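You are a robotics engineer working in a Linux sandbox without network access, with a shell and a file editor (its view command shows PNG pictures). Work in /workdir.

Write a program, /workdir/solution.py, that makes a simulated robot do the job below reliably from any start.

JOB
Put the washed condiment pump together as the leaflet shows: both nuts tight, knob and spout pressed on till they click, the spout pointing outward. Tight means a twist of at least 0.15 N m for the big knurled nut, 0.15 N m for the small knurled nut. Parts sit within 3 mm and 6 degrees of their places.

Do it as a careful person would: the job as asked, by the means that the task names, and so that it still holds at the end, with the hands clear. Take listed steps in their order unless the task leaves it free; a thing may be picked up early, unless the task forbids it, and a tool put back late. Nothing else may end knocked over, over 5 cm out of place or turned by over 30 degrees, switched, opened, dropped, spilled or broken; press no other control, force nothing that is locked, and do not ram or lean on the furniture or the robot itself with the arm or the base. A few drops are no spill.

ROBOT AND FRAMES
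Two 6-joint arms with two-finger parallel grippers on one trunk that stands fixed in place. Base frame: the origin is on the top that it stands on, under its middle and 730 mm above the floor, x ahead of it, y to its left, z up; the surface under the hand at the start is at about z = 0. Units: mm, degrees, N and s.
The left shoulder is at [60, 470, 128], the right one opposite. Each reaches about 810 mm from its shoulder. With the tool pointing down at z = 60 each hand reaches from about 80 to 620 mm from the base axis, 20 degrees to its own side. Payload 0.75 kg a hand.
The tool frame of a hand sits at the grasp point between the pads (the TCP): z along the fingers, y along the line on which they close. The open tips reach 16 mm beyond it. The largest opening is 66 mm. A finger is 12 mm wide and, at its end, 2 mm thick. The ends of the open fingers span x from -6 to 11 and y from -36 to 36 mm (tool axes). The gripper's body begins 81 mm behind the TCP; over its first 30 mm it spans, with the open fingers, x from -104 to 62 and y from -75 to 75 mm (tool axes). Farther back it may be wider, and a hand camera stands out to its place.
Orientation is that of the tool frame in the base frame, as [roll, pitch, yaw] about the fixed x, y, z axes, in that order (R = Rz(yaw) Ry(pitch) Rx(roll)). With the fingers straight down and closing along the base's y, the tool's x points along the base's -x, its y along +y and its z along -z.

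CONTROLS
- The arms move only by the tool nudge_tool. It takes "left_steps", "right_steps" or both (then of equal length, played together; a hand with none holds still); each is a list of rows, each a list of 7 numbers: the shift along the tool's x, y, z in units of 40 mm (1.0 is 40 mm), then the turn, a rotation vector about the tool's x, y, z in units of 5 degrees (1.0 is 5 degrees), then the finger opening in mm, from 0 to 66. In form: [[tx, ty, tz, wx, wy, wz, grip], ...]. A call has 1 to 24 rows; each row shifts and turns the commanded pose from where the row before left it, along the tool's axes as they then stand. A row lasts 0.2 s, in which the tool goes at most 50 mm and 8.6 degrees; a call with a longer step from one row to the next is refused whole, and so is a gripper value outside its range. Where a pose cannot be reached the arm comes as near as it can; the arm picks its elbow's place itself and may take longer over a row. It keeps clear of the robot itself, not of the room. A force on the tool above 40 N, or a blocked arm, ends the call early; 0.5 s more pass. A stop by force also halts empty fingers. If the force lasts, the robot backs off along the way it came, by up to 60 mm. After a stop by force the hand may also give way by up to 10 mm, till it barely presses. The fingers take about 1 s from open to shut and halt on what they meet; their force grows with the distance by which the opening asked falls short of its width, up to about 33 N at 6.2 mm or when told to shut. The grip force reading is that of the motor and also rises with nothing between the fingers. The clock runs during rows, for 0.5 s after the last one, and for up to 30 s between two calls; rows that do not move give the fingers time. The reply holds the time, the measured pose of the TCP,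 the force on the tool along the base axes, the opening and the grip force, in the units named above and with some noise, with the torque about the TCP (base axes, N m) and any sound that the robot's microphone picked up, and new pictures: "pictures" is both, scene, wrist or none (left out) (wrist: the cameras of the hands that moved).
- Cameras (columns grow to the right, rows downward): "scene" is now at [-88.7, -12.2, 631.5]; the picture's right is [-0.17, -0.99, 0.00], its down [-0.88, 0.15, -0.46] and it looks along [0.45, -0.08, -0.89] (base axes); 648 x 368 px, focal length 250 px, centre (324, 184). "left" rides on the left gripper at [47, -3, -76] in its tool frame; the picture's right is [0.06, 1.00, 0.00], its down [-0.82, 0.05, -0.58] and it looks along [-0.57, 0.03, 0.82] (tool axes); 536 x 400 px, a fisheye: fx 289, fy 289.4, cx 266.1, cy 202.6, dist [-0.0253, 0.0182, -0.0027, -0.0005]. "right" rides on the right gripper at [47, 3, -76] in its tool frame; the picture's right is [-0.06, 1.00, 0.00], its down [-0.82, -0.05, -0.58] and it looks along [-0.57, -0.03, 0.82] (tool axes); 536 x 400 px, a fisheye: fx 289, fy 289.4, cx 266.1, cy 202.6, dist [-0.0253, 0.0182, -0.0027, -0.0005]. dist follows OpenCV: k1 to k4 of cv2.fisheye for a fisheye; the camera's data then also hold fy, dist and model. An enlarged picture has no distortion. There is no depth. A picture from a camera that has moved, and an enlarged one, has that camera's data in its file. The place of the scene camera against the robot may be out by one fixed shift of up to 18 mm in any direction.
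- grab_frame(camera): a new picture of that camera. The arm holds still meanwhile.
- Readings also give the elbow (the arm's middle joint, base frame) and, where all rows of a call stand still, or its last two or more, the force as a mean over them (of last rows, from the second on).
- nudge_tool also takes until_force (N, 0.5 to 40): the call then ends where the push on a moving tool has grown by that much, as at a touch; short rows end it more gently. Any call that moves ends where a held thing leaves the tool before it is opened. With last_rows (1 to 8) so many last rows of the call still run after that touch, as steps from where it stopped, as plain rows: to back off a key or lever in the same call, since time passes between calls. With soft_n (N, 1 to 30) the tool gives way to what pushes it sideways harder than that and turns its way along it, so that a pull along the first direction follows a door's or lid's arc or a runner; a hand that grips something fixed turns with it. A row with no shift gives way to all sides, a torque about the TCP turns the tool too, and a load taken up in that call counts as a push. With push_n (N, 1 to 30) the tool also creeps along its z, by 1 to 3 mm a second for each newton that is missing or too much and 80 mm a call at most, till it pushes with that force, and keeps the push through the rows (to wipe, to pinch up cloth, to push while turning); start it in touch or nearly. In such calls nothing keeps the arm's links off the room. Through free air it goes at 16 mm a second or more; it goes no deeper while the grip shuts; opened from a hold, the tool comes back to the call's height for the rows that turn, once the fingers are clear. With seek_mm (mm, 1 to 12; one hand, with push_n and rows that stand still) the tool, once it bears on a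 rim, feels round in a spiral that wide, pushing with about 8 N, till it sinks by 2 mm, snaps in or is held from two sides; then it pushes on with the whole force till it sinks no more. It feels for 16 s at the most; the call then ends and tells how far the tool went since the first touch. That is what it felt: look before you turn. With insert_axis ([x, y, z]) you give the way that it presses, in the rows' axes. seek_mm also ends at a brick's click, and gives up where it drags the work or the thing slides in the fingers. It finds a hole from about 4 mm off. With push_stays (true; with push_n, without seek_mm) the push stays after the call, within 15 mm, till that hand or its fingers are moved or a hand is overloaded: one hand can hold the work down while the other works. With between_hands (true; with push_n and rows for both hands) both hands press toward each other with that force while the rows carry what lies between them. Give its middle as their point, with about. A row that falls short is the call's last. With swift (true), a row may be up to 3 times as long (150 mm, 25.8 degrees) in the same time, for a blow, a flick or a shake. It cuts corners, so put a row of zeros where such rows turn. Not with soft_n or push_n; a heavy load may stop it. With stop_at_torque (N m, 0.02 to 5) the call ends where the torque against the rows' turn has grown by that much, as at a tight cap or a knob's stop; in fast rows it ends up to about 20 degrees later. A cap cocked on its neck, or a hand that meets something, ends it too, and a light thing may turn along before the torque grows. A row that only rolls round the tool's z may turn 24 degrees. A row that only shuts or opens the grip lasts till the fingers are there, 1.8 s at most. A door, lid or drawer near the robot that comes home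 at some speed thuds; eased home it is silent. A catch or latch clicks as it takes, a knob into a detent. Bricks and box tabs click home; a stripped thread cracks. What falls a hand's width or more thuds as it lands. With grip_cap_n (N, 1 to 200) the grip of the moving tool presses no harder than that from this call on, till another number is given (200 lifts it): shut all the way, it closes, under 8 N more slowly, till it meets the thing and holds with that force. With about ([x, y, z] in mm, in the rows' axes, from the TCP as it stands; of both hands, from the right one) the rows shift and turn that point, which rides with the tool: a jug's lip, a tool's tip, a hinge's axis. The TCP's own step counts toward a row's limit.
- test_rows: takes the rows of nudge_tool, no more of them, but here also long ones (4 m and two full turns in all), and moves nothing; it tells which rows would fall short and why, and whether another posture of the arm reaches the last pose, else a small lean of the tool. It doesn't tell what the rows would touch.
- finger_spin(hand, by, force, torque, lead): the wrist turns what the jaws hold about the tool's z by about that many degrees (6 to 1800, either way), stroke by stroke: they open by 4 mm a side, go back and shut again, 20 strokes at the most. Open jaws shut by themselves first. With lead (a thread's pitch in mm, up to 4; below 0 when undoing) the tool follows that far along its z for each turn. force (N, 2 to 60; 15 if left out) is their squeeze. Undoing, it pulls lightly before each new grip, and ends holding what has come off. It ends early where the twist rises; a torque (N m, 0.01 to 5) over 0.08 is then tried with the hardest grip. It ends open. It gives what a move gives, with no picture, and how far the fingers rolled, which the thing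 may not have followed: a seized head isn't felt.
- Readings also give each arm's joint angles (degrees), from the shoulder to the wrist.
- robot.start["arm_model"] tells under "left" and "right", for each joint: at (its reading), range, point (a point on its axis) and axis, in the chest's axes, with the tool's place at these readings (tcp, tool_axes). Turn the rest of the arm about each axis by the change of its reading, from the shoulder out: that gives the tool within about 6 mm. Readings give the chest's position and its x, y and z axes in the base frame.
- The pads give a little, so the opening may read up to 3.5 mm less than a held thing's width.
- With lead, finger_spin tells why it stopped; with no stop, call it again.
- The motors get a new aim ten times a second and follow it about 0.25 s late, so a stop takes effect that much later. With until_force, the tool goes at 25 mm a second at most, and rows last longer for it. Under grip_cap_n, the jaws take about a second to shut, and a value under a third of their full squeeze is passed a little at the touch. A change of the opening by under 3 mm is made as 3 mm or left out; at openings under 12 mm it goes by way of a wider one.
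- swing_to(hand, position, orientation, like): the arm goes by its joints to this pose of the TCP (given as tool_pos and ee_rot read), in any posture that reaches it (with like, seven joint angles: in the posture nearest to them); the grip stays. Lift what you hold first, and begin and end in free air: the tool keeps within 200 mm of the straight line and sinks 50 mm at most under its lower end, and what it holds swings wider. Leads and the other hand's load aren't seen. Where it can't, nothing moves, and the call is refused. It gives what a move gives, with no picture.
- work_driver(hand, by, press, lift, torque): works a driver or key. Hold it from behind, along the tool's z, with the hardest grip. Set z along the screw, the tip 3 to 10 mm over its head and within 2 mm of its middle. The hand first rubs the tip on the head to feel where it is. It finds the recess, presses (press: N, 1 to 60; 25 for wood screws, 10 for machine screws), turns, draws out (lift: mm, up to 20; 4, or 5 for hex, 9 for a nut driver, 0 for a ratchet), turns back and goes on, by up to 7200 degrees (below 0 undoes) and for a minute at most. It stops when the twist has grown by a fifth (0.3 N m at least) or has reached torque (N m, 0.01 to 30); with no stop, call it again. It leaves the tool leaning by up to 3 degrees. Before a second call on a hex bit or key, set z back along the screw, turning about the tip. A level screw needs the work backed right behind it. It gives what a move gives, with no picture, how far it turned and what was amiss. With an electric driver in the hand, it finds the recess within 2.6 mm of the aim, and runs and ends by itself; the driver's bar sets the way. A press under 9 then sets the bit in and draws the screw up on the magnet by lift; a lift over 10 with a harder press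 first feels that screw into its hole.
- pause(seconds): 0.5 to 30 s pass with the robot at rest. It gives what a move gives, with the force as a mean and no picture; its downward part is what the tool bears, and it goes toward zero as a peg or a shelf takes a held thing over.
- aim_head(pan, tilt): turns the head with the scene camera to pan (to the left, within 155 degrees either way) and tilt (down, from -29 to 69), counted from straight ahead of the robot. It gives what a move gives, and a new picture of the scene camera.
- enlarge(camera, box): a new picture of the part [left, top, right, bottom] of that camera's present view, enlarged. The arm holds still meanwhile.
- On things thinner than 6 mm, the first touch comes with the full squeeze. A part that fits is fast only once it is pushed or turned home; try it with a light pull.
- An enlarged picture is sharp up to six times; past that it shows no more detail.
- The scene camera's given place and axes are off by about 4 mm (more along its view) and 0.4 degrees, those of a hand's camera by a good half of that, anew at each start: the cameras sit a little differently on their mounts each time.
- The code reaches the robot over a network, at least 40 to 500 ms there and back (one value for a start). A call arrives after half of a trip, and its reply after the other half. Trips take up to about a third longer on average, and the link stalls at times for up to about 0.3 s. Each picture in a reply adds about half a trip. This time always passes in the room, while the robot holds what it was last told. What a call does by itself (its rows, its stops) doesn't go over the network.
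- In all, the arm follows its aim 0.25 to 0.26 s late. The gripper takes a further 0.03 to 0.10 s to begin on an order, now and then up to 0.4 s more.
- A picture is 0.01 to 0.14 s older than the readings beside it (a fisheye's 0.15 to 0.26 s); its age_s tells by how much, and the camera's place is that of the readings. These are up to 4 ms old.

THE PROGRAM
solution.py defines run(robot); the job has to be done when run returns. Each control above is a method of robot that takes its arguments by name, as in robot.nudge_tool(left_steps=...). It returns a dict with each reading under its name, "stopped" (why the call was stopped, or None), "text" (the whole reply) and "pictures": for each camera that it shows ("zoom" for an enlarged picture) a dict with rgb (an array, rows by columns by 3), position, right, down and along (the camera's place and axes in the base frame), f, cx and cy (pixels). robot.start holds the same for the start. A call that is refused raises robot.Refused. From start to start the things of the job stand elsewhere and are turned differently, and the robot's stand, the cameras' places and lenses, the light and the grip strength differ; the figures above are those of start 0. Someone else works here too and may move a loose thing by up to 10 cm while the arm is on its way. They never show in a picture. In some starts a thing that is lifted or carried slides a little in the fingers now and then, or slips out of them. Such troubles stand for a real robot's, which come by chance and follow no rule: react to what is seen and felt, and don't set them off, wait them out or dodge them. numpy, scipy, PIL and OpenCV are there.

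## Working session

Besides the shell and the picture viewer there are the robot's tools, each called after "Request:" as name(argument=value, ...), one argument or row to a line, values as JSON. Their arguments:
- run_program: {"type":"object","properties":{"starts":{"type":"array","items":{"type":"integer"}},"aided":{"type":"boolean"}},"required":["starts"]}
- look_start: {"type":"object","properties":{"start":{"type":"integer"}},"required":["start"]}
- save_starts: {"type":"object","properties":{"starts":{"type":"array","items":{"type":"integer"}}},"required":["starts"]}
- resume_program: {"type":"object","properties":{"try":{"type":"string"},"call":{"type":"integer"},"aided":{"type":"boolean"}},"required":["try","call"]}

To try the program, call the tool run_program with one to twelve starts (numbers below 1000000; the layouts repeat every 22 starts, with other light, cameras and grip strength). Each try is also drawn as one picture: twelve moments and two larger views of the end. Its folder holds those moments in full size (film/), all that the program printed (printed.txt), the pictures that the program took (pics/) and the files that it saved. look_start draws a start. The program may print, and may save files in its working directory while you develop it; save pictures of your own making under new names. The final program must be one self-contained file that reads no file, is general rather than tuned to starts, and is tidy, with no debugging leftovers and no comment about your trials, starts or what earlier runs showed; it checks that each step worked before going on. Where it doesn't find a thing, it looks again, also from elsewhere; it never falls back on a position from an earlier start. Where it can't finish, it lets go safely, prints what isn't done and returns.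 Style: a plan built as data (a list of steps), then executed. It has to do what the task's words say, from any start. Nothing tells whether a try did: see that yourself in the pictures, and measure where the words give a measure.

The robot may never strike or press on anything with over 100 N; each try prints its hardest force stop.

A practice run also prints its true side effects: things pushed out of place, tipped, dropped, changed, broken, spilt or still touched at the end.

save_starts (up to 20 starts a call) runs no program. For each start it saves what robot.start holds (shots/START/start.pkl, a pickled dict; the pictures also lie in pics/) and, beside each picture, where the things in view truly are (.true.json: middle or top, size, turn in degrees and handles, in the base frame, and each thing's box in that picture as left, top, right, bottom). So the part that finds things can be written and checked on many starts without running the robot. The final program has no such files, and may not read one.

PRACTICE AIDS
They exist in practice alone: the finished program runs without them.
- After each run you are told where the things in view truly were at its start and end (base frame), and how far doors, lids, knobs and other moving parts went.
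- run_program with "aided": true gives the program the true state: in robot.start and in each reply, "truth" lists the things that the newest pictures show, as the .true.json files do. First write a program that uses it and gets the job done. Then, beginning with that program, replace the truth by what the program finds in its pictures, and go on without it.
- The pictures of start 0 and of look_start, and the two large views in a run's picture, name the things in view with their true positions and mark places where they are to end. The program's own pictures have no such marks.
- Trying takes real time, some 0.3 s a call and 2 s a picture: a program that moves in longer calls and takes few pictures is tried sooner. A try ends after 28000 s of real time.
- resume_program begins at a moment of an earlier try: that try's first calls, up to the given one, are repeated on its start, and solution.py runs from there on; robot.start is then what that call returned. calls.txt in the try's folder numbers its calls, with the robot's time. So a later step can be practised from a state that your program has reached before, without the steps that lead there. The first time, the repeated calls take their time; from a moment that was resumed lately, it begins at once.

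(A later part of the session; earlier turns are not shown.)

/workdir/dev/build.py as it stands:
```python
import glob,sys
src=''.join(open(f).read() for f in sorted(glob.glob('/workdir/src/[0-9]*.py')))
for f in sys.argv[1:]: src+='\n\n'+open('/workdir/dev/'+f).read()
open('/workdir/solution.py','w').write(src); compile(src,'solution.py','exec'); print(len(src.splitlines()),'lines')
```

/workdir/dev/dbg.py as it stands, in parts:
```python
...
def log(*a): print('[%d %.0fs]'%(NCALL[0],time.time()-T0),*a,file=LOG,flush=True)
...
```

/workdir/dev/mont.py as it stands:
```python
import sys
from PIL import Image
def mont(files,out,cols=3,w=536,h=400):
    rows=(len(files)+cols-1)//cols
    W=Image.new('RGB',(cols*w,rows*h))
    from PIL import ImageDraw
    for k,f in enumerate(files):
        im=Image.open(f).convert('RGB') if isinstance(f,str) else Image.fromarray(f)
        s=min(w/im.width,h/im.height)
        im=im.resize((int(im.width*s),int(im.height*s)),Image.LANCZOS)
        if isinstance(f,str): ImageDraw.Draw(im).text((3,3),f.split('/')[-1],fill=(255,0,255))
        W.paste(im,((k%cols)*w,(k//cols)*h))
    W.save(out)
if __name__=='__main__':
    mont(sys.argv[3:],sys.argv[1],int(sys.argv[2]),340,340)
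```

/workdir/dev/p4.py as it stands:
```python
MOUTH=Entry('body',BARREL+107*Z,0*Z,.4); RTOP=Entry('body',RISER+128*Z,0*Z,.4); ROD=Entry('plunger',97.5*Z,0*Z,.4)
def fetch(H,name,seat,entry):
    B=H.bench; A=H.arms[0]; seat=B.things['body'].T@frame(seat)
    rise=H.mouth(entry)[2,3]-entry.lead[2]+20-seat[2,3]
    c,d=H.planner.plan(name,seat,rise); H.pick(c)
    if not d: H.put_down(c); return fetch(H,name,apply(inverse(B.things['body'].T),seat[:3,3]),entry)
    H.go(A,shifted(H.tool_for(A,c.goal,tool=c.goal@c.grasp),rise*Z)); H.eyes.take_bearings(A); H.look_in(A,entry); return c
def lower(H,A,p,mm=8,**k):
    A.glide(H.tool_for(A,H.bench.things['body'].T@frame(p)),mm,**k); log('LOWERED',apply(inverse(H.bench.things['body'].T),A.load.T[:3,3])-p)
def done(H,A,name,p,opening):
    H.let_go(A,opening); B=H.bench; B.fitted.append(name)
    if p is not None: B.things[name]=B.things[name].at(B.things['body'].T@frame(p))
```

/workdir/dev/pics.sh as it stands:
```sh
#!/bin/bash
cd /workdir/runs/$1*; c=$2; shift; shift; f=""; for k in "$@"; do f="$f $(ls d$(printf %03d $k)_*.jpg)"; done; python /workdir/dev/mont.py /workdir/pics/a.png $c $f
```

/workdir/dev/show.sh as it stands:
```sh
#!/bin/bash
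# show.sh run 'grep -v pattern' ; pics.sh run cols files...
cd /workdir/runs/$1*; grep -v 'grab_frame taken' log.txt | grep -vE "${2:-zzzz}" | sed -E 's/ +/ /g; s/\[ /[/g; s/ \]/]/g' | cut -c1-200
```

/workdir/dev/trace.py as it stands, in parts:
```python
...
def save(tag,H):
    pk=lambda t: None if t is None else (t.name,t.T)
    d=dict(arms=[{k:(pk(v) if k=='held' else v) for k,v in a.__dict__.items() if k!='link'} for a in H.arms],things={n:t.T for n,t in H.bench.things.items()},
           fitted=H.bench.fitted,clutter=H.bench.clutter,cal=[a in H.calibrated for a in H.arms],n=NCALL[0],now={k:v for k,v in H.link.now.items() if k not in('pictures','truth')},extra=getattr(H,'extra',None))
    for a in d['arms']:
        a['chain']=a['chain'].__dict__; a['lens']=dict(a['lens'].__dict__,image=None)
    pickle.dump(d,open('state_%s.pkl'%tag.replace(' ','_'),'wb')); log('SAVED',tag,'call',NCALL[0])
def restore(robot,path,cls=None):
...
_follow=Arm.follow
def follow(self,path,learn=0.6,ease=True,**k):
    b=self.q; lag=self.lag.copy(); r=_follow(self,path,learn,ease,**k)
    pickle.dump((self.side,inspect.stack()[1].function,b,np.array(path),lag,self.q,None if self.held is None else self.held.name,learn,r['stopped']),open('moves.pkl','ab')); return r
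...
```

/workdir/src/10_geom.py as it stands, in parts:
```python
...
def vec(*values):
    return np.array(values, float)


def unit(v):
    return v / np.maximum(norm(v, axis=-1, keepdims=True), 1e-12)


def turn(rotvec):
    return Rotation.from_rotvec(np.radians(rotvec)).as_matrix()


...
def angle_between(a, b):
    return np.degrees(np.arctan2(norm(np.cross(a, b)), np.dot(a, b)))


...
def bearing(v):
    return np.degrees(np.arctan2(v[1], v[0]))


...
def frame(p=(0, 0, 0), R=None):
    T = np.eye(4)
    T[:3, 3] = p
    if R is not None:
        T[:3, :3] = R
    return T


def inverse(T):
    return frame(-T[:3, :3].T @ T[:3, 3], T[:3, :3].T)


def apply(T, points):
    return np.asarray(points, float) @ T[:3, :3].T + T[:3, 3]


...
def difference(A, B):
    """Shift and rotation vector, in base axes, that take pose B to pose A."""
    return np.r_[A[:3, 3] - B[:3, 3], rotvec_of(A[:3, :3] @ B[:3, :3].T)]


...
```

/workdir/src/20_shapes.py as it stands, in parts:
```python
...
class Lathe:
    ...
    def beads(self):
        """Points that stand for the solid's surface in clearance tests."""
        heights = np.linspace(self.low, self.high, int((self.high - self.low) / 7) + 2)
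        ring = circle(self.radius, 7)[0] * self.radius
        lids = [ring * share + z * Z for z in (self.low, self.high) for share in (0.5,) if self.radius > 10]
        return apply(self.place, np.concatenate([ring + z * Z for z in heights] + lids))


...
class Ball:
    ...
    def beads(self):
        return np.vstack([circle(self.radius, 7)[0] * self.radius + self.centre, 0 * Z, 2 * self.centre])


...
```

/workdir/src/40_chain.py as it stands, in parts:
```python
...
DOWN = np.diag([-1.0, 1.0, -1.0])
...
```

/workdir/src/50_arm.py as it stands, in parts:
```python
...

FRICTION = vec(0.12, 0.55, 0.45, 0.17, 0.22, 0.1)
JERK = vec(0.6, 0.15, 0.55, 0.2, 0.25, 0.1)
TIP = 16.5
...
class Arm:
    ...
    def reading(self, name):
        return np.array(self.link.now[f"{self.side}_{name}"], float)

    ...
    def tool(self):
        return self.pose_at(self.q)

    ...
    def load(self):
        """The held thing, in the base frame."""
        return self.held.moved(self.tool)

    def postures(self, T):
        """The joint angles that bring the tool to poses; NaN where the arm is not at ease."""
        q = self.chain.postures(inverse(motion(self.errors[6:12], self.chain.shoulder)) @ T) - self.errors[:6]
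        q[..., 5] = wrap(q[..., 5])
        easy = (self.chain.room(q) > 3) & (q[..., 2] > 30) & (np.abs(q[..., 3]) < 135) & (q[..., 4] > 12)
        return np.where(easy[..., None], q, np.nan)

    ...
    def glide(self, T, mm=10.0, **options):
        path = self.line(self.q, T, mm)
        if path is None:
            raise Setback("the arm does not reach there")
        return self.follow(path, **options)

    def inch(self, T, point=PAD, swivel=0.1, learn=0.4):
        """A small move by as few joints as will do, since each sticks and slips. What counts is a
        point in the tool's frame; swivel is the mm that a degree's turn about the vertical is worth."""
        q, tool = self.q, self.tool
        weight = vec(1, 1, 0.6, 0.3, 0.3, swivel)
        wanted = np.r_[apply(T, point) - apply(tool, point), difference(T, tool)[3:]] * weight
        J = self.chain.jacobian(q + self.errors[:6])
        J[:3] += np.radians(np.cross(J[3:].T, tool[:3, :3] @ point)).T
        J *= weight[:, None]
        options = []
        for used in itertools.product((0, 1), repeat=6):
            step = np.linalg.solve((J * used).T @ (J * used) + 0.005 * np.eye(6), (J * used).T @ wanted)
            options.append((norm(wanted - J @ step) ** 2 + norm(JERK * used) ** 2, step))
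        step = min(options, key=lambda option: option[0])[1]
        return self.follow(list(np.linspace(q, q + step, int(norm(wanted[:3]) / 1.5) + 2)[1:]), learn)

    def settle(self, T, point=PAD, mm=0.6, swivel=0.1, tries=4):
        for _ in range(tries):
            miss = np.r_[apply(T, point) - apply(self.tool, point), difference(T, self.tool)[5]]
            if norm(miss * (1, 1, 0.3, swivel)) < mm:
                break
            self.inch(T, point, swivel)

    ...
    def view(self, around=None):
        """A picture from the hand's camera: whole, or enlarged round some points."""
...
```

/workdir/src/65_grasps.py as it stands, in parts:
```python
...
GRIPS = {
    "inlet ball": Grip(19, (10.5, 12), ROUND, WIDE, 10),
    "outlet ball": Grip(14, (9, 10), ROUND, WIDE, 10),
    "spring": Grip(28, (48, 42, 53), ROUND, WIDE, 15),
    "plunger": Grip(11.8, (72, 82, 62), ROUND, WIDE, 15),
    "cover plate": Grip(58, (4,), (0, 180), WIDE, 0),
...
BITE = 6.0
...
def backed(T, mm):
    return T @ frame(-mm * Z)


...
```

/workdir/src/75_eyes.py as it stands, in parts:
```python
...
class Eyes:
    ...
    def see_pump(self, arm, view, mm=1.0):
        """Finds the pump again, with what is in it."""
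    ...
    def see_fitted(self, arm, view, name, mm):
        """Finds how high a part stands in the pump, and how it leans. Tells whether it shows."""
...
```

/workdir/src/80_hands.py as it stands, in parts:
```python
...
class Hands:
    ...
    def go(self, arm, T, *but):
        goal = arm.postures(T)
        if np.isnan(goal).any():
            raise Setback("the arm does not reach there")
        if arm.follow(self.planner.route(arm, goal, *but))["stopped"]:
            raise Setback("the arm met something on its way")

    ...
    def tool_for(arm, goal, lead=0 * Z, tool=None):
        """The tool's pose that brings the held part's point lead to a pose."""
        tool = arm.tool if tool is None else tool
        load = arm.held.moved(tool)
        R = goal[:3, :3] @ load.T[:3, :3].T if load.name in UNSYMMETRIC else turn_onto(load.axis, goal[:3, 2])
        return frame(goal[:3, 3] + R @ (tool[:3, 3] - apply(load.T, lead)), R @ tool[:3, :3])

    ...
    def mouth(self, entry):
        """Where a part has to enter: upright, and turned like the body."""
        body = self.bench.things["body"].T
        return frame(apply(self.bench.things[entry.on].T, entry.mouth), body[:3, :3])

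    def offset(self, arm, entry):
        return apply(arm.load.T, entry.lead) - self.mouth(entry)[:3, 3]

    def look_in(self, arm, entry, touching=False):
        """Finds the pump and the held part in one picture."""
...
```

```bash
cd /workdir; dev/show.sh 031 'glide|cal r|  pump|see_load' | tail -n +5
```

```text
[94 12s] inch miss [0.37 -0.83 1.02] [-0.06 0.12 0.04] F [-3. -0.6 -0.2]
[95 13s] inch miss [0.16 0.35 -0.96] [0.17 0.42 0.21] F [-4.2 0.8 -1.4]
[96 14s] grip 0 57.1 32.9
[99 22s] go right [38.73 14.58 75.16 3.04 99.12 -138.6] miss [2.12 -0.29 0.86 -0.13 -0. -0.27] lag [0.02 -1.23 -0.28 0.07 0.08 0.09]
[101 25s] OFFSET {} [2.22 -0.97 21.71] lean 0.4
[101 25s] SAVED plate_held call 101
[102 27s] LOWERED [-1.77 -0.81 1.82]
[104 30s] OFFSET {} [-1.26 -1.6 5.91] lean 0.3
[105 31s] inch miss [0.73 0.35 1.05] [0.14 0.07 -0.1] F [-5.2 -3.8 -2.1]
[106 32s] inch miss [0.24 0.68 -0.81] [-0.05 0.41 0.36] F [1.3 0.7 -0.6]
[107 34s] inch miss [-0.43 0.2 -0.93] [-0.17 0.65 0.07] F [-2.3 -2.5 -3.7]
[108 35s] inch miss [0.84 0.02 -0.4] [-0.83 0.97 0.09] F [-3.1 -3.5 -1.6]
[110 38s] OFFSET {} [0.62 0.7 -9.2] lean 0.7
[110 38s] SAVED plate1 call 110
[112 41s] OFFSET {} [0.64 1.16 5.96] lean 0.4
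[113 44s] inch miss [-0.23 -0.28 2.44] [-0.48 0.38 0.33] F [-1.5 -1. -1.4]
[114 45s] inch miss [0.29 0.31 -0.29] [-0.66 0.54 -0.13] F [-3. -1.9 -1.1]
[115 47s] inch miss [-0.17 -0.48 1.68] [-1.05 1.13 0.32] F [-2.8 -1. -1.3]
[116 48s] OFFSET {} [-0.54 -0.58 -1.6] lean 1.7
[117 49s] see_touching cover plate 0.51 [0.19 -0.84 0.25 0.03 -0.59 -0.2] d015_see_touching_cover_plate.jpg
[117 49s] OFFSET {'touching': True} [2.18 -1.14 -0.08] lean 1.4
[118 51s] inch miss [1.56 -0.04 -1.58] [-0.64 0.65 0.14] F [4.1 2.2 -0.3]
[119 53s] inch miss [1.35 -0.64 -0.78] [-0.56 0.96 0.05] F [4.7 1.2 -0.8]
[120 55s] inch miss [1.35 -0.65 -0.34] [-0.38 1.08 -0.05] F [4.7 2.7 -1.]
[121 57s] inch miss [1.42 -0.98 0.06] [-0.41 1.13 -0.06] F [-2. -2. -2.3]
[122 60s] inch miss [1.55 0.2 -0.79] [0.49 0.74 -0.16] F [2.1 -0.5 -1.8]
[124 63s] OFFSET {} [0.53 -0.36 -6.56] lean 0.5
[125 65s] LOWERED [0.62 -0.18 1.4]
[126 66s] grip 66 66.0 0.2
[128 68s] see_fitted cover plate 0.85 [-0.4 0.06 -0.14 0.37 -0.21 0.01] d019_see_fitted_cover_plate.jpg
[128 68s] FITTED cover plate [-0.4 0.03 84.86] 0.22162322627327016
[128 68s] SAVED plate call 128
[128 70s] PLAN small nut direct right cost 2.1 open 49 tilt -10.0 [26.34 8.84 120.47 5.96 58.12 -134.91] [38.3 10.48 98.11 -2.88 62.6 -4.75] [399.2 -210.74 99.42]
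[129 73s] go right [25.18 3.03 114.23 4.99 69.42 -134.09] miss [1.14 1.18 7.44 0.36 -0.68 -0.02] lag [-0.16 -0.48 -0.45 0.12 0.06 -0.1]
[131 76s] see small nut 0.83 [-0.15 -0.34 0.95 0.15 0.14 -0.] d020_see_small_nut.jpg
[134 80s] see small nut 0.77 [0.14 0.12 -0.2 0.04 -0.25 -0.02] d021_see_small_nut.jpg
[136 82s] inch miss [-0.43 0.74 0.22] [0.1 1.08 -0.21] F [-4.5 -1.8 -1.3]
[137 83s] inch miss [0.22 -0.06 0.29] [-0.02 0.85 0.6] F [-2.7 -1.9 -0.8]
[138 84s] grip 0 32.0 33.5
[142 92s] go right [38.19 7.75 92.31 -3.01 70.82 -4.98] miss [-0.13 -1.69 -0.03 -0.19 0.25 0.2] lag [0.16 -0.98 -0.16 0. -0.19 0.24]
[144 96s] OFFSET {} [-1.65 -2.04 19.88] lean 0.7
[144 96s] SAVED snut_held call 144
[146 99s] OFFSET {} [-1.31 -1.17 6.54] lean 0.4
[147 100s] inch miss [0.46 0.59 -0.07] [0. 0.09 -0.04] F [2.5 0.9 0.8]
[148 101s] inch miss [-1.13 -0.43 -0.67] [-0.41 0.46 0.49] F [-0.4 0.4 -1.]
[149 103s] inch miss [0.82 0.27 -0.11] [-0.24 -0.12 0.39] F [-0.8 -1.2 -0.8]
[150 104s] inch miss [0.29 1.55 -0.11] [-0.2 -0.13 0.43] F [0.8 0.4 -0.6]
[151 107s] inch miss [0.58 0.66 3.78] [-0.76 0.04 -0.12] F [1.7 1.8 3.3]
[152 108s] OFFSET {} [0.81 1.09 -0.25] lean 0.9
[153 110s] see_touching small nut 0.87 [-0.07 -0.05 0.2 0.09 -0.1 0.] d030_see_touching_small_nut.jpg
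[153 110s] OFFSET {'touching': True} [0.51 0.54 0.2] lean 0.8
[154 112s] inch miss [-0.44 0.56 -1.98] [-0.6 0.14 -0.19] F [3.6 1.5 -1.4]
[155 113s] inch miss [-0.99 0.19 -2.19] [-0.72 0.18 -0.31] F [1.8 2. -2.]
[156 115s] inch miss [0.31 0.78 1.] [-0.38 -0.56 -0.29] F [3.7 3.7 0.2]
[157 117s] inch miss [-0.57 -0.85 0.83] [-0.79 -0.29 -0.37] F [-0.8 0. -2.1]
[158 119s] inch miss [-0.05 0.79 3.26] [-0.65 -0.11 -0.05] F [-1.7 -0.6 0.]
[159 120s] OFFSET {} [0.14 0.48 0.26] lean 1.0
[160 122s] see_touching small nut 0.87 [-0.06 -0.01 0.11 0.03 -0.03 0.] d034_see_touching_small_nut.jpg
[160 122s] OFFSET {'touching': True} [-0.21 0.31 0.11] lean 1.0
[161 124s] inch miss [-0.15 0.1 -2.37] [-0.75 -0.06 -0.04] F [5.9 4.1 0.8]
[162 125s] inch miss [0.1 0.74 -1.98] [-0.57 -0.4 -0.11] F [3.3 2.3 -0.4]
[163 127s] inch miss [-0.2 0.04 -0.8] [-0.6 -0.44 -0.49] F [1.3 0.8 -2.1]
[164 128s] inch miss [-0.73 -0.6 3.58] [-0.8 -0.12 -0.06] F [-4.7 -3.6 -3.4]
[165 129s] OFFSET {} [-0.42 0.11 0.63] lean 1.0
[166 131s] see_touching small nut 0.85 [-0.11 -0.06 0.37 0.32 -0.37 0.01] d038_see_touching_small_nut.jpg
[166 131s] OFFSET {'touching': True} [-0.26 0.21 0.37] lean 0.8
[167 133s] inch miss [0.6 0.84 -0.31] [-0.25 -0.9 0.06] F [3.6 2.9 -0.3]
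[168 135s] inch miss [0.1 0.01 -0.05] [-0.35 -0.76 -0.65] F [0.8 0.9 -2.3]
[169 136s] inch miss [-0.05 0.24 2.94] [-0.36 -0.32 -0.56] F [-0.4 -0.1 0.6]
[170 138s] OFFSET {} [-0.27 -0.26 0.18] lean 0.9
[171 139s] see_touching small nut 0.87 [-0.02 -0.01 0.08 0.05 -0.08 0.] d042_see_touching_small_nut.jpg
[171 139s] OFFSET {'touching': True} [-0.49 0.1 0.08] lean 0.8
[172 141s] inch miss [-0.02 0.14 0.12] [-0.37 -0.43 0.01] F [1.6 0.7 -2.8]
[173 142s] inch miss [-0.28 0.24 2.19] [-0.66 0. 0.02] F [-0.4 0. -1.7]
[174 144s] OFFSET {} [-0.27 -0.01 -0.6] lean 1.0
[175 145s] see_touching small nut 0.87 [0.1 0.07 -0.26 -0.14 0.16 -0.] d046_see_touching_small_nut.jpg
[175 145s] OFFSET {'touching': True} [-0.44 -0.15 -0.26] lean 1.2
[176 147s] inch miss [-0.83 0.09 -1.34] [-0.8 0.19 -0.11] F [-0.5 -0.1 -2.4]
[177 148s] inch miss [-0.81 -0.04 0.05] [-0.78 0.04 -0.09] F [-0.6 -0.9 -3.7]
[178 149s] inch miss [0.23 0.37 0.44] [-0.65 -0.26 -0.1] F [2.7 2.4 -1.2]
[179 150s] inch miss [-0.78 -0.64 0.22] [-0.88 -0.01 -0.14] F [-0.1 -0.2 -2.4]
[180 152s] inch miss [-0.32 0.27 4.3] [-0.72 -0.15 -0.59] F [-0.9 -1.4 -1.4]
[181 153s] OFFSET {} [0.3 0.47 1.23] lean 0.8
[182 155s] see_touching small nut 0.86 [-0.12 -0.07 0.29 0.14 -0.18 0.] d050_see_touching_small_nut.jpg
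[182 155s] OFFSET {'touching': True} [0.57 0.81 0.29] lean 0.8
[183 156s] inch miss [0.99 0.65 0.21] [-0.5 -0.55 -0.01] F [4.6 4.6 0.7]
[184 157s] inch miss [-1.36 0.24 0.8] [-0.67 -0.02 -0.34] F [-3.1 -1.1 -3.2]
[185 159s] inch miss [0.63 0.45 1.34] [-0.69 -0.6 -0.45] F [-0.1 -0.8 -1.5]
[186 160s] inch miss [-0.48 0.44 1.02] [-0.79 -0.38 -0.93] F [3.9 2.3 1.3]
[187 162s] inch miss [-0.1 0.16 2.08] [-1.01 -0.01 -1.03] F [2.5 2.7 1.4]
[188 163s] OFFSET {} [-0.72 -0.08 -0.35] lean 1.2
[189 165s] see_touching small nut 0.85 [0.04 -0. -0.27 -0.32 0.39 -0.01] d054_see_touching_small_nut.jpg
[189 165s] OFFSET {'touching': True} [-0.99 -0.01 -0.27] lean 1.6
[190 167s] inch miss [0.05 -0.08 -0.19] [-0.83 -0.39 -0.84] F [2. 0.6 -2.]
[191 168s] inch miss [-1.4 -0.17 2.33] [-0.9 0.3 -0.97] F [0.1 -0.4 -1.]
[192 170s] OFFSET {} [-0.75 -0.29 -0.82] lean 0.9
[193 171s] see_touching small nut 0.85 [0.08 0.03 -0.3 -0.25 0.37 -0.] d058_see_touching_small_nut.jpg
[193 171s] OFFSET {'touching': True} [-0.64 -0.16 -0.3] lean 1.3
[194 173s] inch miss [0.21 0.69 0.74] [-0.41 -0.26 -0.05] F [1.8 1.2 0.5]
[195 174s] inch miss [-0.44 -0.01 0.11] [-0.64 -0.01 -0.09] F [1.5 1.1 0.1]
[196 175s] inch miss [-0.21 -0.11 0.22] [-0.66 -0.09 -0.05] F [-0.6 -0.1 -1.5]
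[197 177s] inch miss [-0.48 -0.12 0.98] [-1.01 0.39 -0.08] F [0.5 1.6 -1.]
[199 180s] OFFSET {} [-0.43 -0.11 -7.86] lean 0.1
[200 182s] LOWERED [-0.91 -0.39 0.63]
[201 183s] grip 41 40.8 0.0
[203 185s] see_fitted small nut 0.64 [-0.34 -0.28 -5.07 0.13 -0.37 0.] d062_see_fitted_small_nut.jpg
[203 185s] FITTED small nut [36.71 -0.31 99.96] 0.19517449781034787
[203 185s] SAVED snut call 203
[203 187s] PLAN big nut direct right cost 1.6 open 63 tilt -10.0 [61.95 12.89 116.59 3.53 42.92 -34.57] [44.33 2.01 109.22 -0.87 60.15 -14.76] [330.34 -204.69 100.32]
[204 191s] go right [61.37 5.53 114.11 2.32 52.58 -33.37] miss [0.61 0.9 1.98 0.01 -0.26 -0.23] lag [-0.02 -0.73 -0.45 0.15 -0.1 -0.18]
[206 193s] see big nut 0.01 [6.39 4.94 0.21 0. 0.02 0.01] d064_see_big_nut.jpg
```

```bash
cd /workdir; cat >> dev/p4.py <<'EOF'
def look_fitted(H,A,name,mm=5):
    B=H.bench; V=A.view(np.concatenate([t.beads() for t in B.pump])); H.eyes.see_pump(A,V,2); H.eyes.see_fitted(A,V,name,mm); log('FITTED',name,apply(inverse(B.things['body'].T),B.things[name].T[:3,3]),'%.1f'%angle_between(B.things[name].axis,Z),'body',B.things['body'].T[:3,3],'%.1f'%bearing(B.things['body'].T[:3,0]))
def truths(H,*names):
    for o in H.link.now.get('truth',[]):
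        if o['name'] in names: log('TRUTH',o['name'],o['centre'],o['yaw'],o['tilt'],o['foot_top_z'])
def nut_pose(H,name,yaw):
    t=H.bench.things[name]; return frame(apply(t.T,GRIPS[name].heights[0]*Z)+(TIP-BITE)*Z,turn(Z*yaw)@DOWN)
def spin(H,A,**k):
    q=A.q; t=H.link.now['time_s']; r=H.link('finger_spin',hand='right',**k); log('SPIN',k,'dq',A.q-q,'dt %.1f'%(r['time_s']-t),'w',A.width,A.reading('ft_force'),A.reading('moment'))
    A.aim=A.read_pose; A.grip=A.width
EOF
cat > dev/p5.py <<'EOF'
def run(robot):
    H=restore(robot,'031_start0/state_snut.pkl'); A=H.arms[0]; B=H.bench
    yaw=A.q[0]; name='small nut'
    A.grip=45; T=nut_pose(H,name,yaw); H.go(A,backed(T,30)); look_fitted(H,A,name,1); T=nut_pose(H,name,yaw); A.glide(backed(T,4)); A.settle(T,0*Z); save('at_snut',H)
    for k in range(5):
        spin(H,A,by=360,force=15,torque=.25,lead=2); look_fitted(H,A,name,2); truths(H,'pump body','small knurled nut'); log('tool',difference(A.tool,nut_pose(H,name,yaw)))
EOF
python dev/build.py dbg.py trace.py p4.py p5.py
```

```text
1584 lines
```

Request:
resume_program(
  try="031_start0",
  call=203,
  aided=true,
)

```text
start 0: the program ran to its end; ended at 453 s after 14 calls; force stops 0; side effects: none; picture: runs/032_start0/film.png
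truly, at the start (base frame, mm): pump body middle [364.0, -208.0, 64.0], turned -5.0 degrees; inlet ball middle [406.0, -9.0, 18.0], turned 36.0 degrees; outlet ball middle [464.0, -43.0, 7.0], turned -135.0 degrees; spring middle [428.0, 75.0, 37.0], turned -17.0 degrees; plunger middle [116.0, 1.0, 49.0], turned -24.0 degrees; cover plate middle [451.0, -407.0, 24.0], turned -91.0 degrees; portion collar middle [267.0, -455.0, 16.0], turned 30.0 degrees; portion collar middle [467.0, -265.0, 8.0], turned 19.0 degrees; big knurled nut middle [231.0, -126.0, 11.0], turned -151.0 degrees; small knurled nut middle [331.0, -313.0, 15.0], turned -177.0 degrees; plunger knob middle [213.0, -224.0, 13.0], turned 66.0 degrees; pump spout middle [511.0, 121.0, 17.0], turned 95.0 degrees; divider middle [334.0, 380.0, 36.0], turned -90.0 degrees; dispenser lid middle [439.0, 540.0, 18.0], turned -90.0 degrees; divider middle [334.0, 347.0, 36.0], turned -90.0 degrees; label dispenser middle [304.0, 540.0, 35.0], turned -90.0 degrees
truly, at the end (base frame, mm): pump body middle [366.0, -205.0, 64.0], turned -7.0 degrees; outlet ball middle [464.0, -43.0, 7.0], turned -135.0 degrees; plunger middle [333.0, -201.0, 125.0], turned -68.0 degrees; cover plate middle [367.0, -205.0, 89.0], turned -7.0 degrees; portion collar middle [267.0, -455.0, 16.0], turned 30.0 degrees; portion collar middle [467.0, -265.0, 8.0], turned 19.0 degrees; big knurled nut middle [231.0, -126.0, 11.0], turned -151.0 degrees; small knurled nut middle [403.0, -210.0, 100.0], turned 49.0 degrees; plunger knob middle [213.0, -224.0, 13.0], turned 66.0 degrees; pump spout middle [511.0, 121.0, 17.0], turned 95.0 degrees; leaflet middle [608.0, -170.0, 133.0], turned -90.0 degrees; drying board middle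 [377.0, -406.0, 10.0], turned -91.0 degrees; divider middle [334.0, 380.0, 36.0], turned -90.0 degrees; label dispenser middle [304.0, 540.0, 35.0], turned -90.0 degrees; divider middle [334.0, 347.0, 36.0], turned -90.0 degrees; dispenser lid middle [439.0, 540.0, 18.0], turned -90.0 degrees
```

```bash
cd /workdir; dev/show.sh 032 'glide|cal r|  pump|see_load|see_fitted' ; dev/pics.sh 032 4 1 3 5 11
```

```text
[204 130s] go right [38.59 14.83 85.08 -3.44 80.78 -2.98] miss [-1.28 0.23 3.17 0.14 -0.23 0.1] lag [-0.03 -0.52 -0.66 -0.05 -0.05 0.14]
[205 131s] FITTED small nut [36.73 -0.3 100.04] 0.3 body [362.6 -207.5 0.46] -4.9
[207 133s] inch miss [-0.12 -0.45 -0.95] [-0.6 0.85 -0.07] F [-0.8 -0.5 -1.9]
[207 133s] SAVED at_snut call 207
[208 168s] TEXT finger_spin fingers rolled: 360.0
[208 168s] TEXT finger_spin strokes: 4
[208 168s] SPIN {'by': 360, 'force': 15, 'torque': 0.25, 'lead': 2} dq [0.05 -0.1 0.76 -0.09 -1.09 2.52] dt 44.0 w 66.0 [1.2 0.1 0.9] [-0.07 0.13 -0.04]
[209 170s] FITTED small nut [36.67 -0.34 98.09] 0.5 body [362.61 -207.33 0.29] -4.9
[209 170s] TRUTH pump body [363.0, -208.0, 64.0] -5.0 0 [0.0, 128.0]
[209 170s] TRUTH small knurled nut [400.0, -211.0, 104.0] 63.0 0 [97.0, 111.0]
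[209 170s] tool [-0.12 -0.33 -1.93 -0.42 0.45 -2.5]
[210 194s] TEXT finger_spin fingers rolled: 360.0
[210 194s] TEXT finger_spin strokes: 4
[210 194s] SPIN {'by': 360, 'force': 15, 'torque': 0.25, 'lead': 2} dq [-0.08 -0. 0.65 0.07 -0.73 -1.37] dt 31.8 w 50.3 [3.5 3.2 1.7] [-0.05 0.16 0.01]
[211 196s] FITTED small nut [36.66 -0.34 96.] 0.3 body [362.5 -208.09 0.24] -5.1
[211 196s] TRUTH pump body [363.0, -208.0, 64.0] -5.0 0 [0.0, 128.0]
[211 196s] TRUTH small knurled nut [400.0, -211.0, 102.0] 63.0 0 [95.0, 109.0]
[211 196s] tool [-0.31 -0.16 -2.99 -0.31 0.44 -1.22]
[212 234s] TEXT finger_spin fingers rolled: 360.0
[212 234s] TEXT finger_spin strokes: 4
[212 234s] SPIN {'by': 360, 'force': 15, 'torque': 0.25, 'lead': 2} dq [-0.06 -0.34 0.19 -0.21 -0.4 -0.74] dt 48.0 w 66.0 [-0.5 -0.2 1.4] [0.08 -0.04 -0.04]
[213 236s] FITTED small nut [36.76 -0.08 93.42] 0.5 body [362.47 -209.32 0.5] -6.4
[213 236s] TRUTH pump body [362.0, -209.0, 64.0] -6.0 0 [0.0, 128.0]
[213 236s] TRUTH small knurled nut [399.0, -213.0, 100.0] 62.0 0 [93.0, 107.0]
[213 236s] tool [1.83 1.13 0.59 -0.14 -0.11 -0.49]
[214 252s] STOPPED finger_spin the twist at the wrist rose to the torque asked for
[214 252s] TEXT finger_spin fingers rolled: 33.0
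[214 252s] TEXT finger_spin strokes: 2
[214 252s] TEXT finger_spin stopped: the twist at the wrist rose to the torque asked for
[214 252s] SPIN {'by': 360, 'force': 15, 'torque': 0.25, 'lead': 2} dq [-0.09 0.09 -0.01 0.14 0.43 -21.48] dt 18.1 w 49.6 [1.5 1.9 1.3] [-0.08 0.16 -0.07]
[215 253s] FITTED small nut [36.79 -0.11 94.05] 0.1 body [363.1 -208.69 -0.39] -6.9
[215 253s] TRUTH pump body [363.0, -209.0, 64.0] -7.0 0 [0.0, 128.0]
[215 253s] TRUTH small knurled nut [399.0, -213.0, 100.0] 50.0 0 [93.0, 107.0]
[215 253s] tool [0.63 -0.25 0.28 -0.27 0.43 20.87]
[216 266s] STOPPED finger_spin the twist at the wrist rose to the torque asked for
[216 266s] TEXT finger_spin fingers rolled: 23.0
[216 266s] TEXT finger_spin strokes: 2
[216 266s] TEXT finger_spin stopped: the twist at the wrist rose to the torque asked for
[216 266s] SPIN {'by': 360, 'force': 15, 'torque': 0.25, 'lead': 2} dq [0.11 -0.01 -0.2 -0.01 1.3 23.32] dt 15.6 w 48.3 [1.3 2.2 0.7] [-0.07 0.14 0.01]
[217 268s] FITTED small nut [36.98 -0.15 94.51] 0.9 body [365.48 -205.22 -0.3] -7.9
[217 268s] TRUTH pump body [366.0, -205.0, 64.0] -7.0 0 [0.0, 128.0]
[217 268s] TRUTH small knurled nut [403.0, -210.0, 100.0] 49.0 0 [93.0, 107.0]
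[217 268s] tool [-5.73 -4.67 1.43 -1.03 1.21 -2.35]
```

View /workdir/pics/a.png

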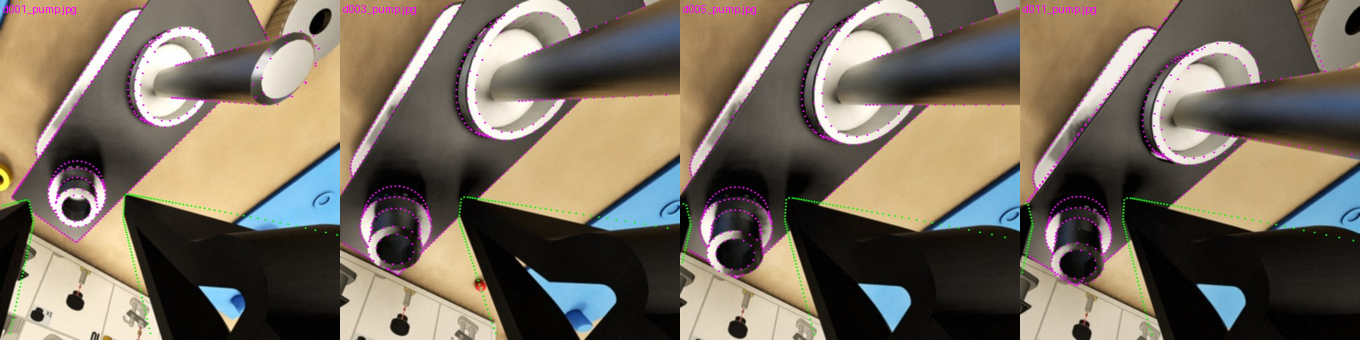

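```bash
cd /workdir; cat > dev/t26.py <<'EOF'
from lib import *
def loadall(pat):
    R=[]
    for f in sorted(glob.glob(pat)):
        with open(f,'rb') as h:
            while True:
                try: R.append(pickle.load(h))
                except EOFError: break
    return R
if __name__=='__main__':
  R=loadall('/workdir/runs/03[01]_*/moves.pkl')
  for side,who,b,path,lag,e,held,learn,st in R[7:]:
    d=np.diff([b,*path],axis=0); ah=FRICTION*np.clip(d[-1]/.03,-1,1)
    print(who[:5],' | '.join('%6.2f %5.2f %5.2f'%(path[-1][j]-b[j],(lag+ah)[j],e[j]-path[-1][j]) for j in (0,1,2,3,4)),np.round(b[1:3]))
EOF
python dev/t26.py | head -75
```

```text
glide   1.04  0.06  0.07 |   3.49  0.07  0.12 |   3.75  0.03  0.27 |   0.57  0.25  0.16 |  -7.26 -0.34 -0.40 [ 12. 102.]
glide   0.13  0.02  0.03 |   1.04 -0.01  0.29 |   0.45 -0.14 -0.12 |   0.20  0.15 -0.12 |  -1.44 -0.10  0.14 [ 16. 106.]
inch   0.00 -0.11 -0.05 |   0.22 -0.18 -0.18 |   0.00 -0.52  0.04 |   0.23  0.22 -0.16 |  -0.18 -0.19 -0.08 [ 17. 106.]
inch   0.00 -0.10  0.04 |   0.18 -0.11  0.19 |   0.00 -0.52 -0.10 |   0.30  0.28  0.01 |   0.00  0.06  0.07 [ 17. 106.]
glide   0.01 -0.10 -0.08 |  -2.45 -1.29  0.48 |  -1.79 -0.95  0.28 |  -0.54 -0.06  0.15 |   4.16  0.27 -0.43 [ 17. 106.]
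go  33.35 -0.09 -0.17 |  -1.22 -0.47  0.35 | -28.98 -0.67 -0.66 |  -5.29  0.02 -0.08 |  37.92  0.31  0.38 [ 15. 105.]
glide   0.23  0.14  0.08 |   0.53 -0.68 -0.61 |   9.15  0.17  0.51 |   0.00  0.14  0.01 |  -9.67 -0.14 -0.19 [15. 75.]
glide  -0.10 -0.15 -0.12 |   0.98 -0.31 -0.33 |   1.08 -0.13  0.45 |  -0.01  0.05  0.07 |  -1.76 -0.03 -0.08 [14. 85.]
inch   0.00  0.04 -0.02 |   0.45 -0.11  0.08 |   0.00 -0.86 -0.33 |   0.10  0.22  0.01 |  -0.48  0.02  0.19 [15. 86.]
inch   0.00  0.04  0.04 |   0.14 -0.15  0.16 |   0.00 -0.79 -0.08 |   0.00  0.04  0.00 |   0.24  0.38 -0.03 [16. 86.]
inch   0.00  0.04 -0.02 |  -0.11 -1.31  0.14 |   0.00 -0.77 -0.02 |   0.00  0.04  0.09 |   0.09  0.39  0.13 [16. 86.]
inch   0.00  0.04  0.04 |   0.60 -0.27  0.23 |   0.00 -0.77 -0.25 |  -0.12 -0.15 -0.21 |   0.00  0.12  0.07 [16. 86.]
glide   0.03  0.11 -0.00 |  -0.90 -1.37  0.59 |   1.83 -0.32 -0.50 |   0.10  0.19  0.01 |  -2.20 -0.10  0.36 [17. 86.]
glide   0.08  0.16  0.02 |  -0.31 -1.37  0.26 |   1.61 -0.32 -0.29 |  -0.26 -0.15  0.06 |  -1.85 -0.10  0.11 [17. 87.]
inch   0.00  0.03  0.06 |   0.54 -0.42 -0.33 |   0.00 -0.60 -0.03 |  -0.11 -0.18 -0.12 |   0.25  0.27  0.14 [16. 88.]
inch   0.00  0.02 -0.02 |   0.35 -0.29  0.04 |   0.00 -0.59 -0.00 |   0.00  0.03  0.02 |  -0.10 -0.22 -0.09 [17. 88.]
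inch   0.00  0.02 -0.02 |   0.78 -0.30 -0.18 |   0.00 -0.59 -0.06 |   0.00  0.03 -0.01 |   0.00  0.04  0.21 [17. 88.]
inch   0.00  0.02 -0.03 |  -0.28 -1.40  0.27 |   0.00 -0.59 -0.12 |   0.59  0.20 -0.19 |   0.33  0.26 -0.20 [18. 88.]
inch   0.00  0.03 -0.18 |  -0.16 -1.51  0.16 |   0.00 -0.57 -0.08 |   0.26  0.28 -0.03 |   0.35  0.33 -0.06 [18. 88.]
inch   0.00  0.06 -0.12 |  -0.06 -1.54  0.02 |   0.00 -0.55  0.00 |   0.35  0.29 -0.14 |   0.20  0.36 -0.17 [18. 88.]
inch   0.00  0.09 -0.04 |   0.00 -1.03 -0.01 |   0.00 -0.55 -0.06 |   0.35  0.34 -0.35 |   0.19  0.42 -0.07 [18. 88.]
inch   0.00  0.09 -0.13 |  -0.45 -1.58  0.33 |   1.67 -0.09 -0.31 |   0.47  0.49  0.03 |  -2.10  0.01  0.04 [18. 88.]
glide   0.53  0.21 -0.12 |  -0.34 -1.58  0.29 |   0.78 -0.09 -0.28 |  -0.77  0.15 -0.07 |  -0.79  0.01  0.13 [17. 89.]
glide   0.10  0.19 -0.12 |   0.90 -0.48 -0.37 |   1.17 -0.09  0.23 |   0.02  0.34  0.09 |  -1.80  0.01 -0.35 [17. 90.]
glide  -0.82  0.05  0.47 |  -1.03 -1.36  0.33 |  -9.10 -1.13  0.14 |  -0.23  0.15  0.25 |  10.16  0.66  0.01 [18. 91.]
go -13.49 -0.12  0.07 | -13.35 -0.46 -0.88 |  32.45 -0.76 -0.52 |   1.51  0.13  0.03 | -21.52  0.44  0.62 [17. 82.]
glide   0.64 -0.04 -0.16 |   4.24  0.07  0.02 |   4.88  0.00  0.20 |   0.83  0.29  0.12 |  -8.28 -0.16 -0.00 [  3. 114.]
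glide   0.48  0.06 -0.20 |   0.98  0.06  0.46 |   1.00 -0.12 -0.33 |   0.07  0.18 -0.06 |  -2.45 -0.16 -0.05 [  7. 119.]
inch   0.00  0.06  0.08 |   0.34 -0.22  0.03 |   0.00 -0.37 -0.06 |   0.53  0.25  0.13 |   0.45  0.31  0.13 [  9. 120.]
inch   0.00  0.04  0.00 |   0.00 -0.78 -0.01 |   0.00 -0.36 -0.04 |  -0.30 -0.14 -0.06 |   0.00  0.04 -0.02 [  9. 120.]
glide   0.01  0.05  0.01 |  -2.92 -1.33  0.36 |  -1.82 -0.80 -0.30 |  -0.43 -0.12 -0.00 |   4.68  0.26  0.06 [  9. 120.]
go  12.36  0.03 -0.20 |   1.24 -0.44 -0.02 | -25.46 -0.17 -0.01 |  -8.90  0.05  0.08 |   6.72  0.01  0.34 [  7. 118.]
glide  -0.19  0.04 -0.09 |   0.78 -0.43 -0.26 |   1.70  0.29  0.21 |   0.58  0.17  0.15 |  -2.76 -0.41  0.23 [ 8. 92.]
inch   0.00  0.21  0.06 |   0.57 -0.27  0.02 |   0.00 -0.29  0.01 |   0.00 -0.08 -0.02 |  -0.44 -0.55 -0.21 [ 8. 94.]
inch   0.00  0.20  0.03 |   0.00 -0.83  0.05 |   0.00 -0.29 -0.01 |   0.00 -0.08 -0.02 |   0.18 -0.03  0.33 [ 9. 94.]
inch   0.00  0.19  0.03 |  -0.07 -1.39  0.02 |   0.00 -0.29  0.01 |  -0.09 -0.24 -0.15 |  -0.31 -0.60 -0.23 [ 9. 94.]
inch   0.00  0.19  0.18 |   0.00 -0.85  0.04 |   0.00 -0.29 -0.05 |   0.08  0.16 -0.08 |   0.21 -0.07 -0.23 [ 9. 94.]
inch   0.00  0.15  0.07 |   0.68 -0.31 -0.35 |   0.00 -0.28 -0.20 |  -0.29 -0.15 -0.11 |   0.31  0.02  0.03 [ 9. 94.]
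inch   0.00  0.15  0.09 |  -0.32 -1.41  0.24 |   0.00 -0.28  0.03 |   0.00  0.02 -0.02 |   0.19  0.02 -0.04 [ 9. 94.]
inch   0.00  0.13  0.06 |  -0.26 -1.51  0.22 |   0.00 -0.29  0.09 |  -0.19 -0.15  0.08 |   0.00 -0.18  0.06 [ 9. 94.]
inch   0.00  0.12  0.05 |  -0.28 -1.59 -0.14 |   0.00 -0.30  0.04 |  -0.20 -0.18  0.01 |  -0.18 -0.41 -0.24 [ 9. 94.]
inch   0.00  0.11 -0.01 |   0.12 -0.44 -0.11 |   0.00 -0.31 -0.04 |  -0.12 -0.18 -0.07 |   0.19  0.12  0.30 [ 9. 94.]
inch   0.00  0.11  0.03 |   0.86 -0.40 -0.43 |   0.00 -0.30  0.01 |   0.09  0.18  0.12 |  -0.24 -0.44 -0.14 [ 9. 94.]
inch   0.00  0.11  0.02 |  -0.32 -1.50  0.18 |   0.00 -0.30  0.20 |  -0.10 -0.16  0.00 |   0.00 -0.22 -0.25 [ 9. 94.]
inch   0.00  0.11  0.10 |  -0.31 -1.57  0.15 |   0.00 -0.34  0.19 |   0.00  0.01 -0.11 |   0.00 -0.17 -0.40 [ 9. 94.]
inch   0.00  0.09  0.00 |  -0.27 -1.63  0.09 |   0.00 -0.38  0.03 |  -0.16 -0.14  0.03 |   0.14  0.13  0.00 [ 9. 94.]
inch   0.00  0.09 -0.04 |   0.62 -0.56 -0.47 |   0.00 -0.39 -0.03 |   0.00  0.02  0.03 |   0.00 -0.09  0.25 [ 9. 95.]
inch   0.00  0.09  0.04 |  -0.28 -1.66  0.11 |   0.00 -0.39 -0.07 |  -0.08 -0.15  0.01 |   0.00 -0.09 -0.18 [ 9. 94.]
inch   0.00  0.08  0.01 |  -0.06 -1.71  0.00 |   0.00 -0.37  0.00 |  -0.09 -0.15 -0.04 |   0.26  0.17 -0.03 [ 9. 94.]
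inch   0.00  0.08 -0.05 |   0.72 -0.61 -0.38 |   0.00 -0.37 -0.02 |   0.00  0.03  0.18 |   0.00 -0.04  0.02 [ 9. 94.]
inch   0.00  0.08  0.02 |  -0.31 -1.71 -0.03 |   0.00 -0.37  0.03 |  -0.10 -0.14 -0.01 |  -0.09 -0.26 -0.06 [ 9. 94.]
inch   0.00  0.08  0.02 |   0.74 -0.60 -0.27 |   0.00 -0.38 -0.03 |   0.00  0.04  0.03 |   0.00 -0.02  0.08 [ 9. 94.]
inch   0.00  0.08  0.07 |  -0.36 -1.70  0.20 |   0.00 -0.38 -0.05 |   0.00  0.04 -0.02 |  -0.12 -0.24  0.23 [ 9. 94.]
inch   0.00  0.06  0.02 |  -0.17 -1.78  0.01 |   0.00 -0.37 -0.04 |  -0.16 -0.13  0.07 |  -0.16 -0.33  0.23 [ 9. 94.]
inch   0.00  0.06 -0.00 |   0.00 -1.23 -0.03 |   0.00 -0.36 -0.00 |  -0.12 -0.16  0.04 |  -0.17 -0.42 -0.11 [ 9. 94.]
inch   0.00  0.06 -0.01 |   0.05 -0.68 -0.08 |   0.00 -0.36  0.04 |   0.00 -0.00 -0.03 |   0.11  0.06  0.21 [ 9. 94.]
inch   0.00  0.06  0.10 |   0.78 -0.65 -0.68 |   0.00 -0.37  0.18 |   0.00  0.01 -0.10 |  -0.26 -0.46 -0.21 [ 9. 94.]
inch   0.00  0.06 -0.01 |  -0.31 -1.75  0.01 |   0.00 -0.37 -0.02 |  -0.08 -0.16 -0.01 |   0.25 -0.02 -0.29 [ 9. 95.]
inch   0.00  0.06  0.09 |   0.00 -1.20 -0.06 |   0.00 -0.36 -0.10 |   0.00  0.01  0.13 |   0.31  0.09  0.38 [ 8. 95.]
inch   0.00  0.05  0.06 |   0.13 -0.64 -0.13 |   0.00 -0.34 -0.04 |  -0.28 -0.19 -0.16 |  -0.24 -0.50 -0.15 [ 8. 94.]
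inch   0.00  0.03  0.11 |   0.16 -0.59 -0.15 |   0.00 -0.34  0.02 |   0.00  0.05 -0.05 |   0.21  0.00  0.01 [ 8. 94.]
inch   0.00  0.01 -0.00 |   0.86 -0.53 -0.36 |   0.00 -0.34  0.14 |  -0.19 -0.11  0.04 |   0.00 -0.22 -0.21 [ 8. 94.]
inch   0.00  0.01 -0.01 |  -0.35 -1.63 -0.11 |   0.00 -0.34  0.20 |  -0.18 -0.11 -0.00 |  -0.21 -0.44 -0.27 [ 9. 95.]
inch   0.00  0.01  0.01 |   0.70 -0.48 -0.40 |   0.00 -0.38  0.10 |   0.00  0.06  0.20 |   0.00 -0.11  0.19 [ 8. 95.]
inch   0.00  0.01  0.01 |  -0.36 -1.58 -0.13 |   0.00 -0.38  0.07 |  -0.07 -0.11  0.09 |  -0.16 -0.33 -0.25 [ 9. 95.]
inch   0.00  0.01 -0.01 |   0.08 -0.43 -0.00 |   0.00 -0.40 -0.03 |  -0.11 -0.15  0.08 |   0.16  0.20  0.14 [ 8. 95.]
inch   0.00  0.01  0.00 |   0.00 -0.98 -0.01 |   0.00 -0.39  0.00 |  -0.07 -0.18  0.01 |  -0.09 -0.29  0.05 [ 8. 95.]
inch   0.00  0.01  0.02 |   0.76 -0.43 -0.19 |   0.00 -0.39  0.10 |   0.00 -0.01  0.00 |   0.00 -0.09 -0.07 [ 8. 95.]
glide  -0.34 -0.11 -0.06 |  -0.35 -1.53  0.25 |   1.37  0.06 -0.08 |   0.65  0.16  0.08 |  -1.95 -0.31  0.13 [ 9. 95.]
glide  -0.00  0.01  0.01 |   0.43 -0.43 -0.20 |   0.62  0.06  0.15 |  -0.06 -0.17  0.06 |  -0.97 -0.31  0.06 [ 9. 96.]
glide   0.09  0.07 -0.09 |  -3.86 -1.41 -0.12 |  -5.42 -0.93  0.27 |   0.03 -0.03  0.03 |   9.28  0.09 -0.26 [ 9. 97.]
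go  22.56  0.06  0.13 |   0.58 -0.24 -0.10 |  22.53 -0.64 -0.30 |   6.59 -0.07 -0.37 | -20.94  0.03  0.22 [ 5. 92.]
```

```bash
cd /workdir; python - <<'EOF'
p='/workdir/src/50_arm.py'; s=open(p).read()
s=s.replace("FRICTION = vec(0.12, 0.55, 0.45, 0.17, 0.22, 0.1)","FRICTION = vec(0.14, 0.72, 0.45, 0.17, 0.22, 0.1)").replace("learn=0.6","learn=0.4")
open(p,'w').write(s)
EOF
sed -i 's/learn=0.6/learn=0.4/' dev/trace.py
cat > dev/p5.py <<'EOF'
def tilted(H,A,E,h,d,alpha,low,err):
    M=H.mouth(E); R=turn(np.cross(Z,low)*alpha)
    return H.tool_for(A,frame(M[:3,3]+h*Z+d*low+err,R@M[:3,:3]),E.lead)
def through(A,poses,**k):
    path=[]; q=A.q
    for T,n in poses:
        g=A.postures(T); path+=list(np.linspace(q,g,n+1)[1:]); q=g
    return A.follow(path,**k)
def run(robot):
    H=restore(robot,'031_start0/state_snut_held.pkl'); A=H.arms[0]; B=H.bench; E=RTOP; rng=np.random.default_rng(0); res={}
    for name,alpha,d,sgn in (('t10',10,1.5,1),('t10b',10,1.5,-1),('t6',6,1.2,1)):
      for k in range(7):
        err=rng.normal(0,.5,3)*(1,1,0); low=unit(A.tool[:3,0]*(1,1,0))*sgn
        P=lambda h,dd,a: tilted(H,A,E,h,dd,a,low,err)
        A.glide(P(10,d,alpha),5); A.glide(P(5,d,alpha),2.5); o0=H.offset(A,E)
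        through(A,[(P(-1.5,d,alpha),4),(P(-2.5,-1.2,alpha),4),(P(-4,-.5,0),5),(P(-5,0,0),2)],learn=0); o1=H.offset(A,E); F=A.reading('ft_force')
        H.look_in(A,E); o2=H.offset(A,E); ok=o2[2]<-2.2
        log('TRIAL',name,ok,'start',np.array([o0@low,o0@np.cross(Z,low),o0[2]]),'end',o1,o2,F,'lean %.1f'%angle_between(A.load.axis,Z),B.things['body'].T[:2,3]); res.setdefault(name,[]).append(bool(ok))
        A.glide(P(8,0,0),4)
    log(res)
EOF
python dev/build.py dbg.py trace.py p4.py p5.py
```

```text
1598 lines
```

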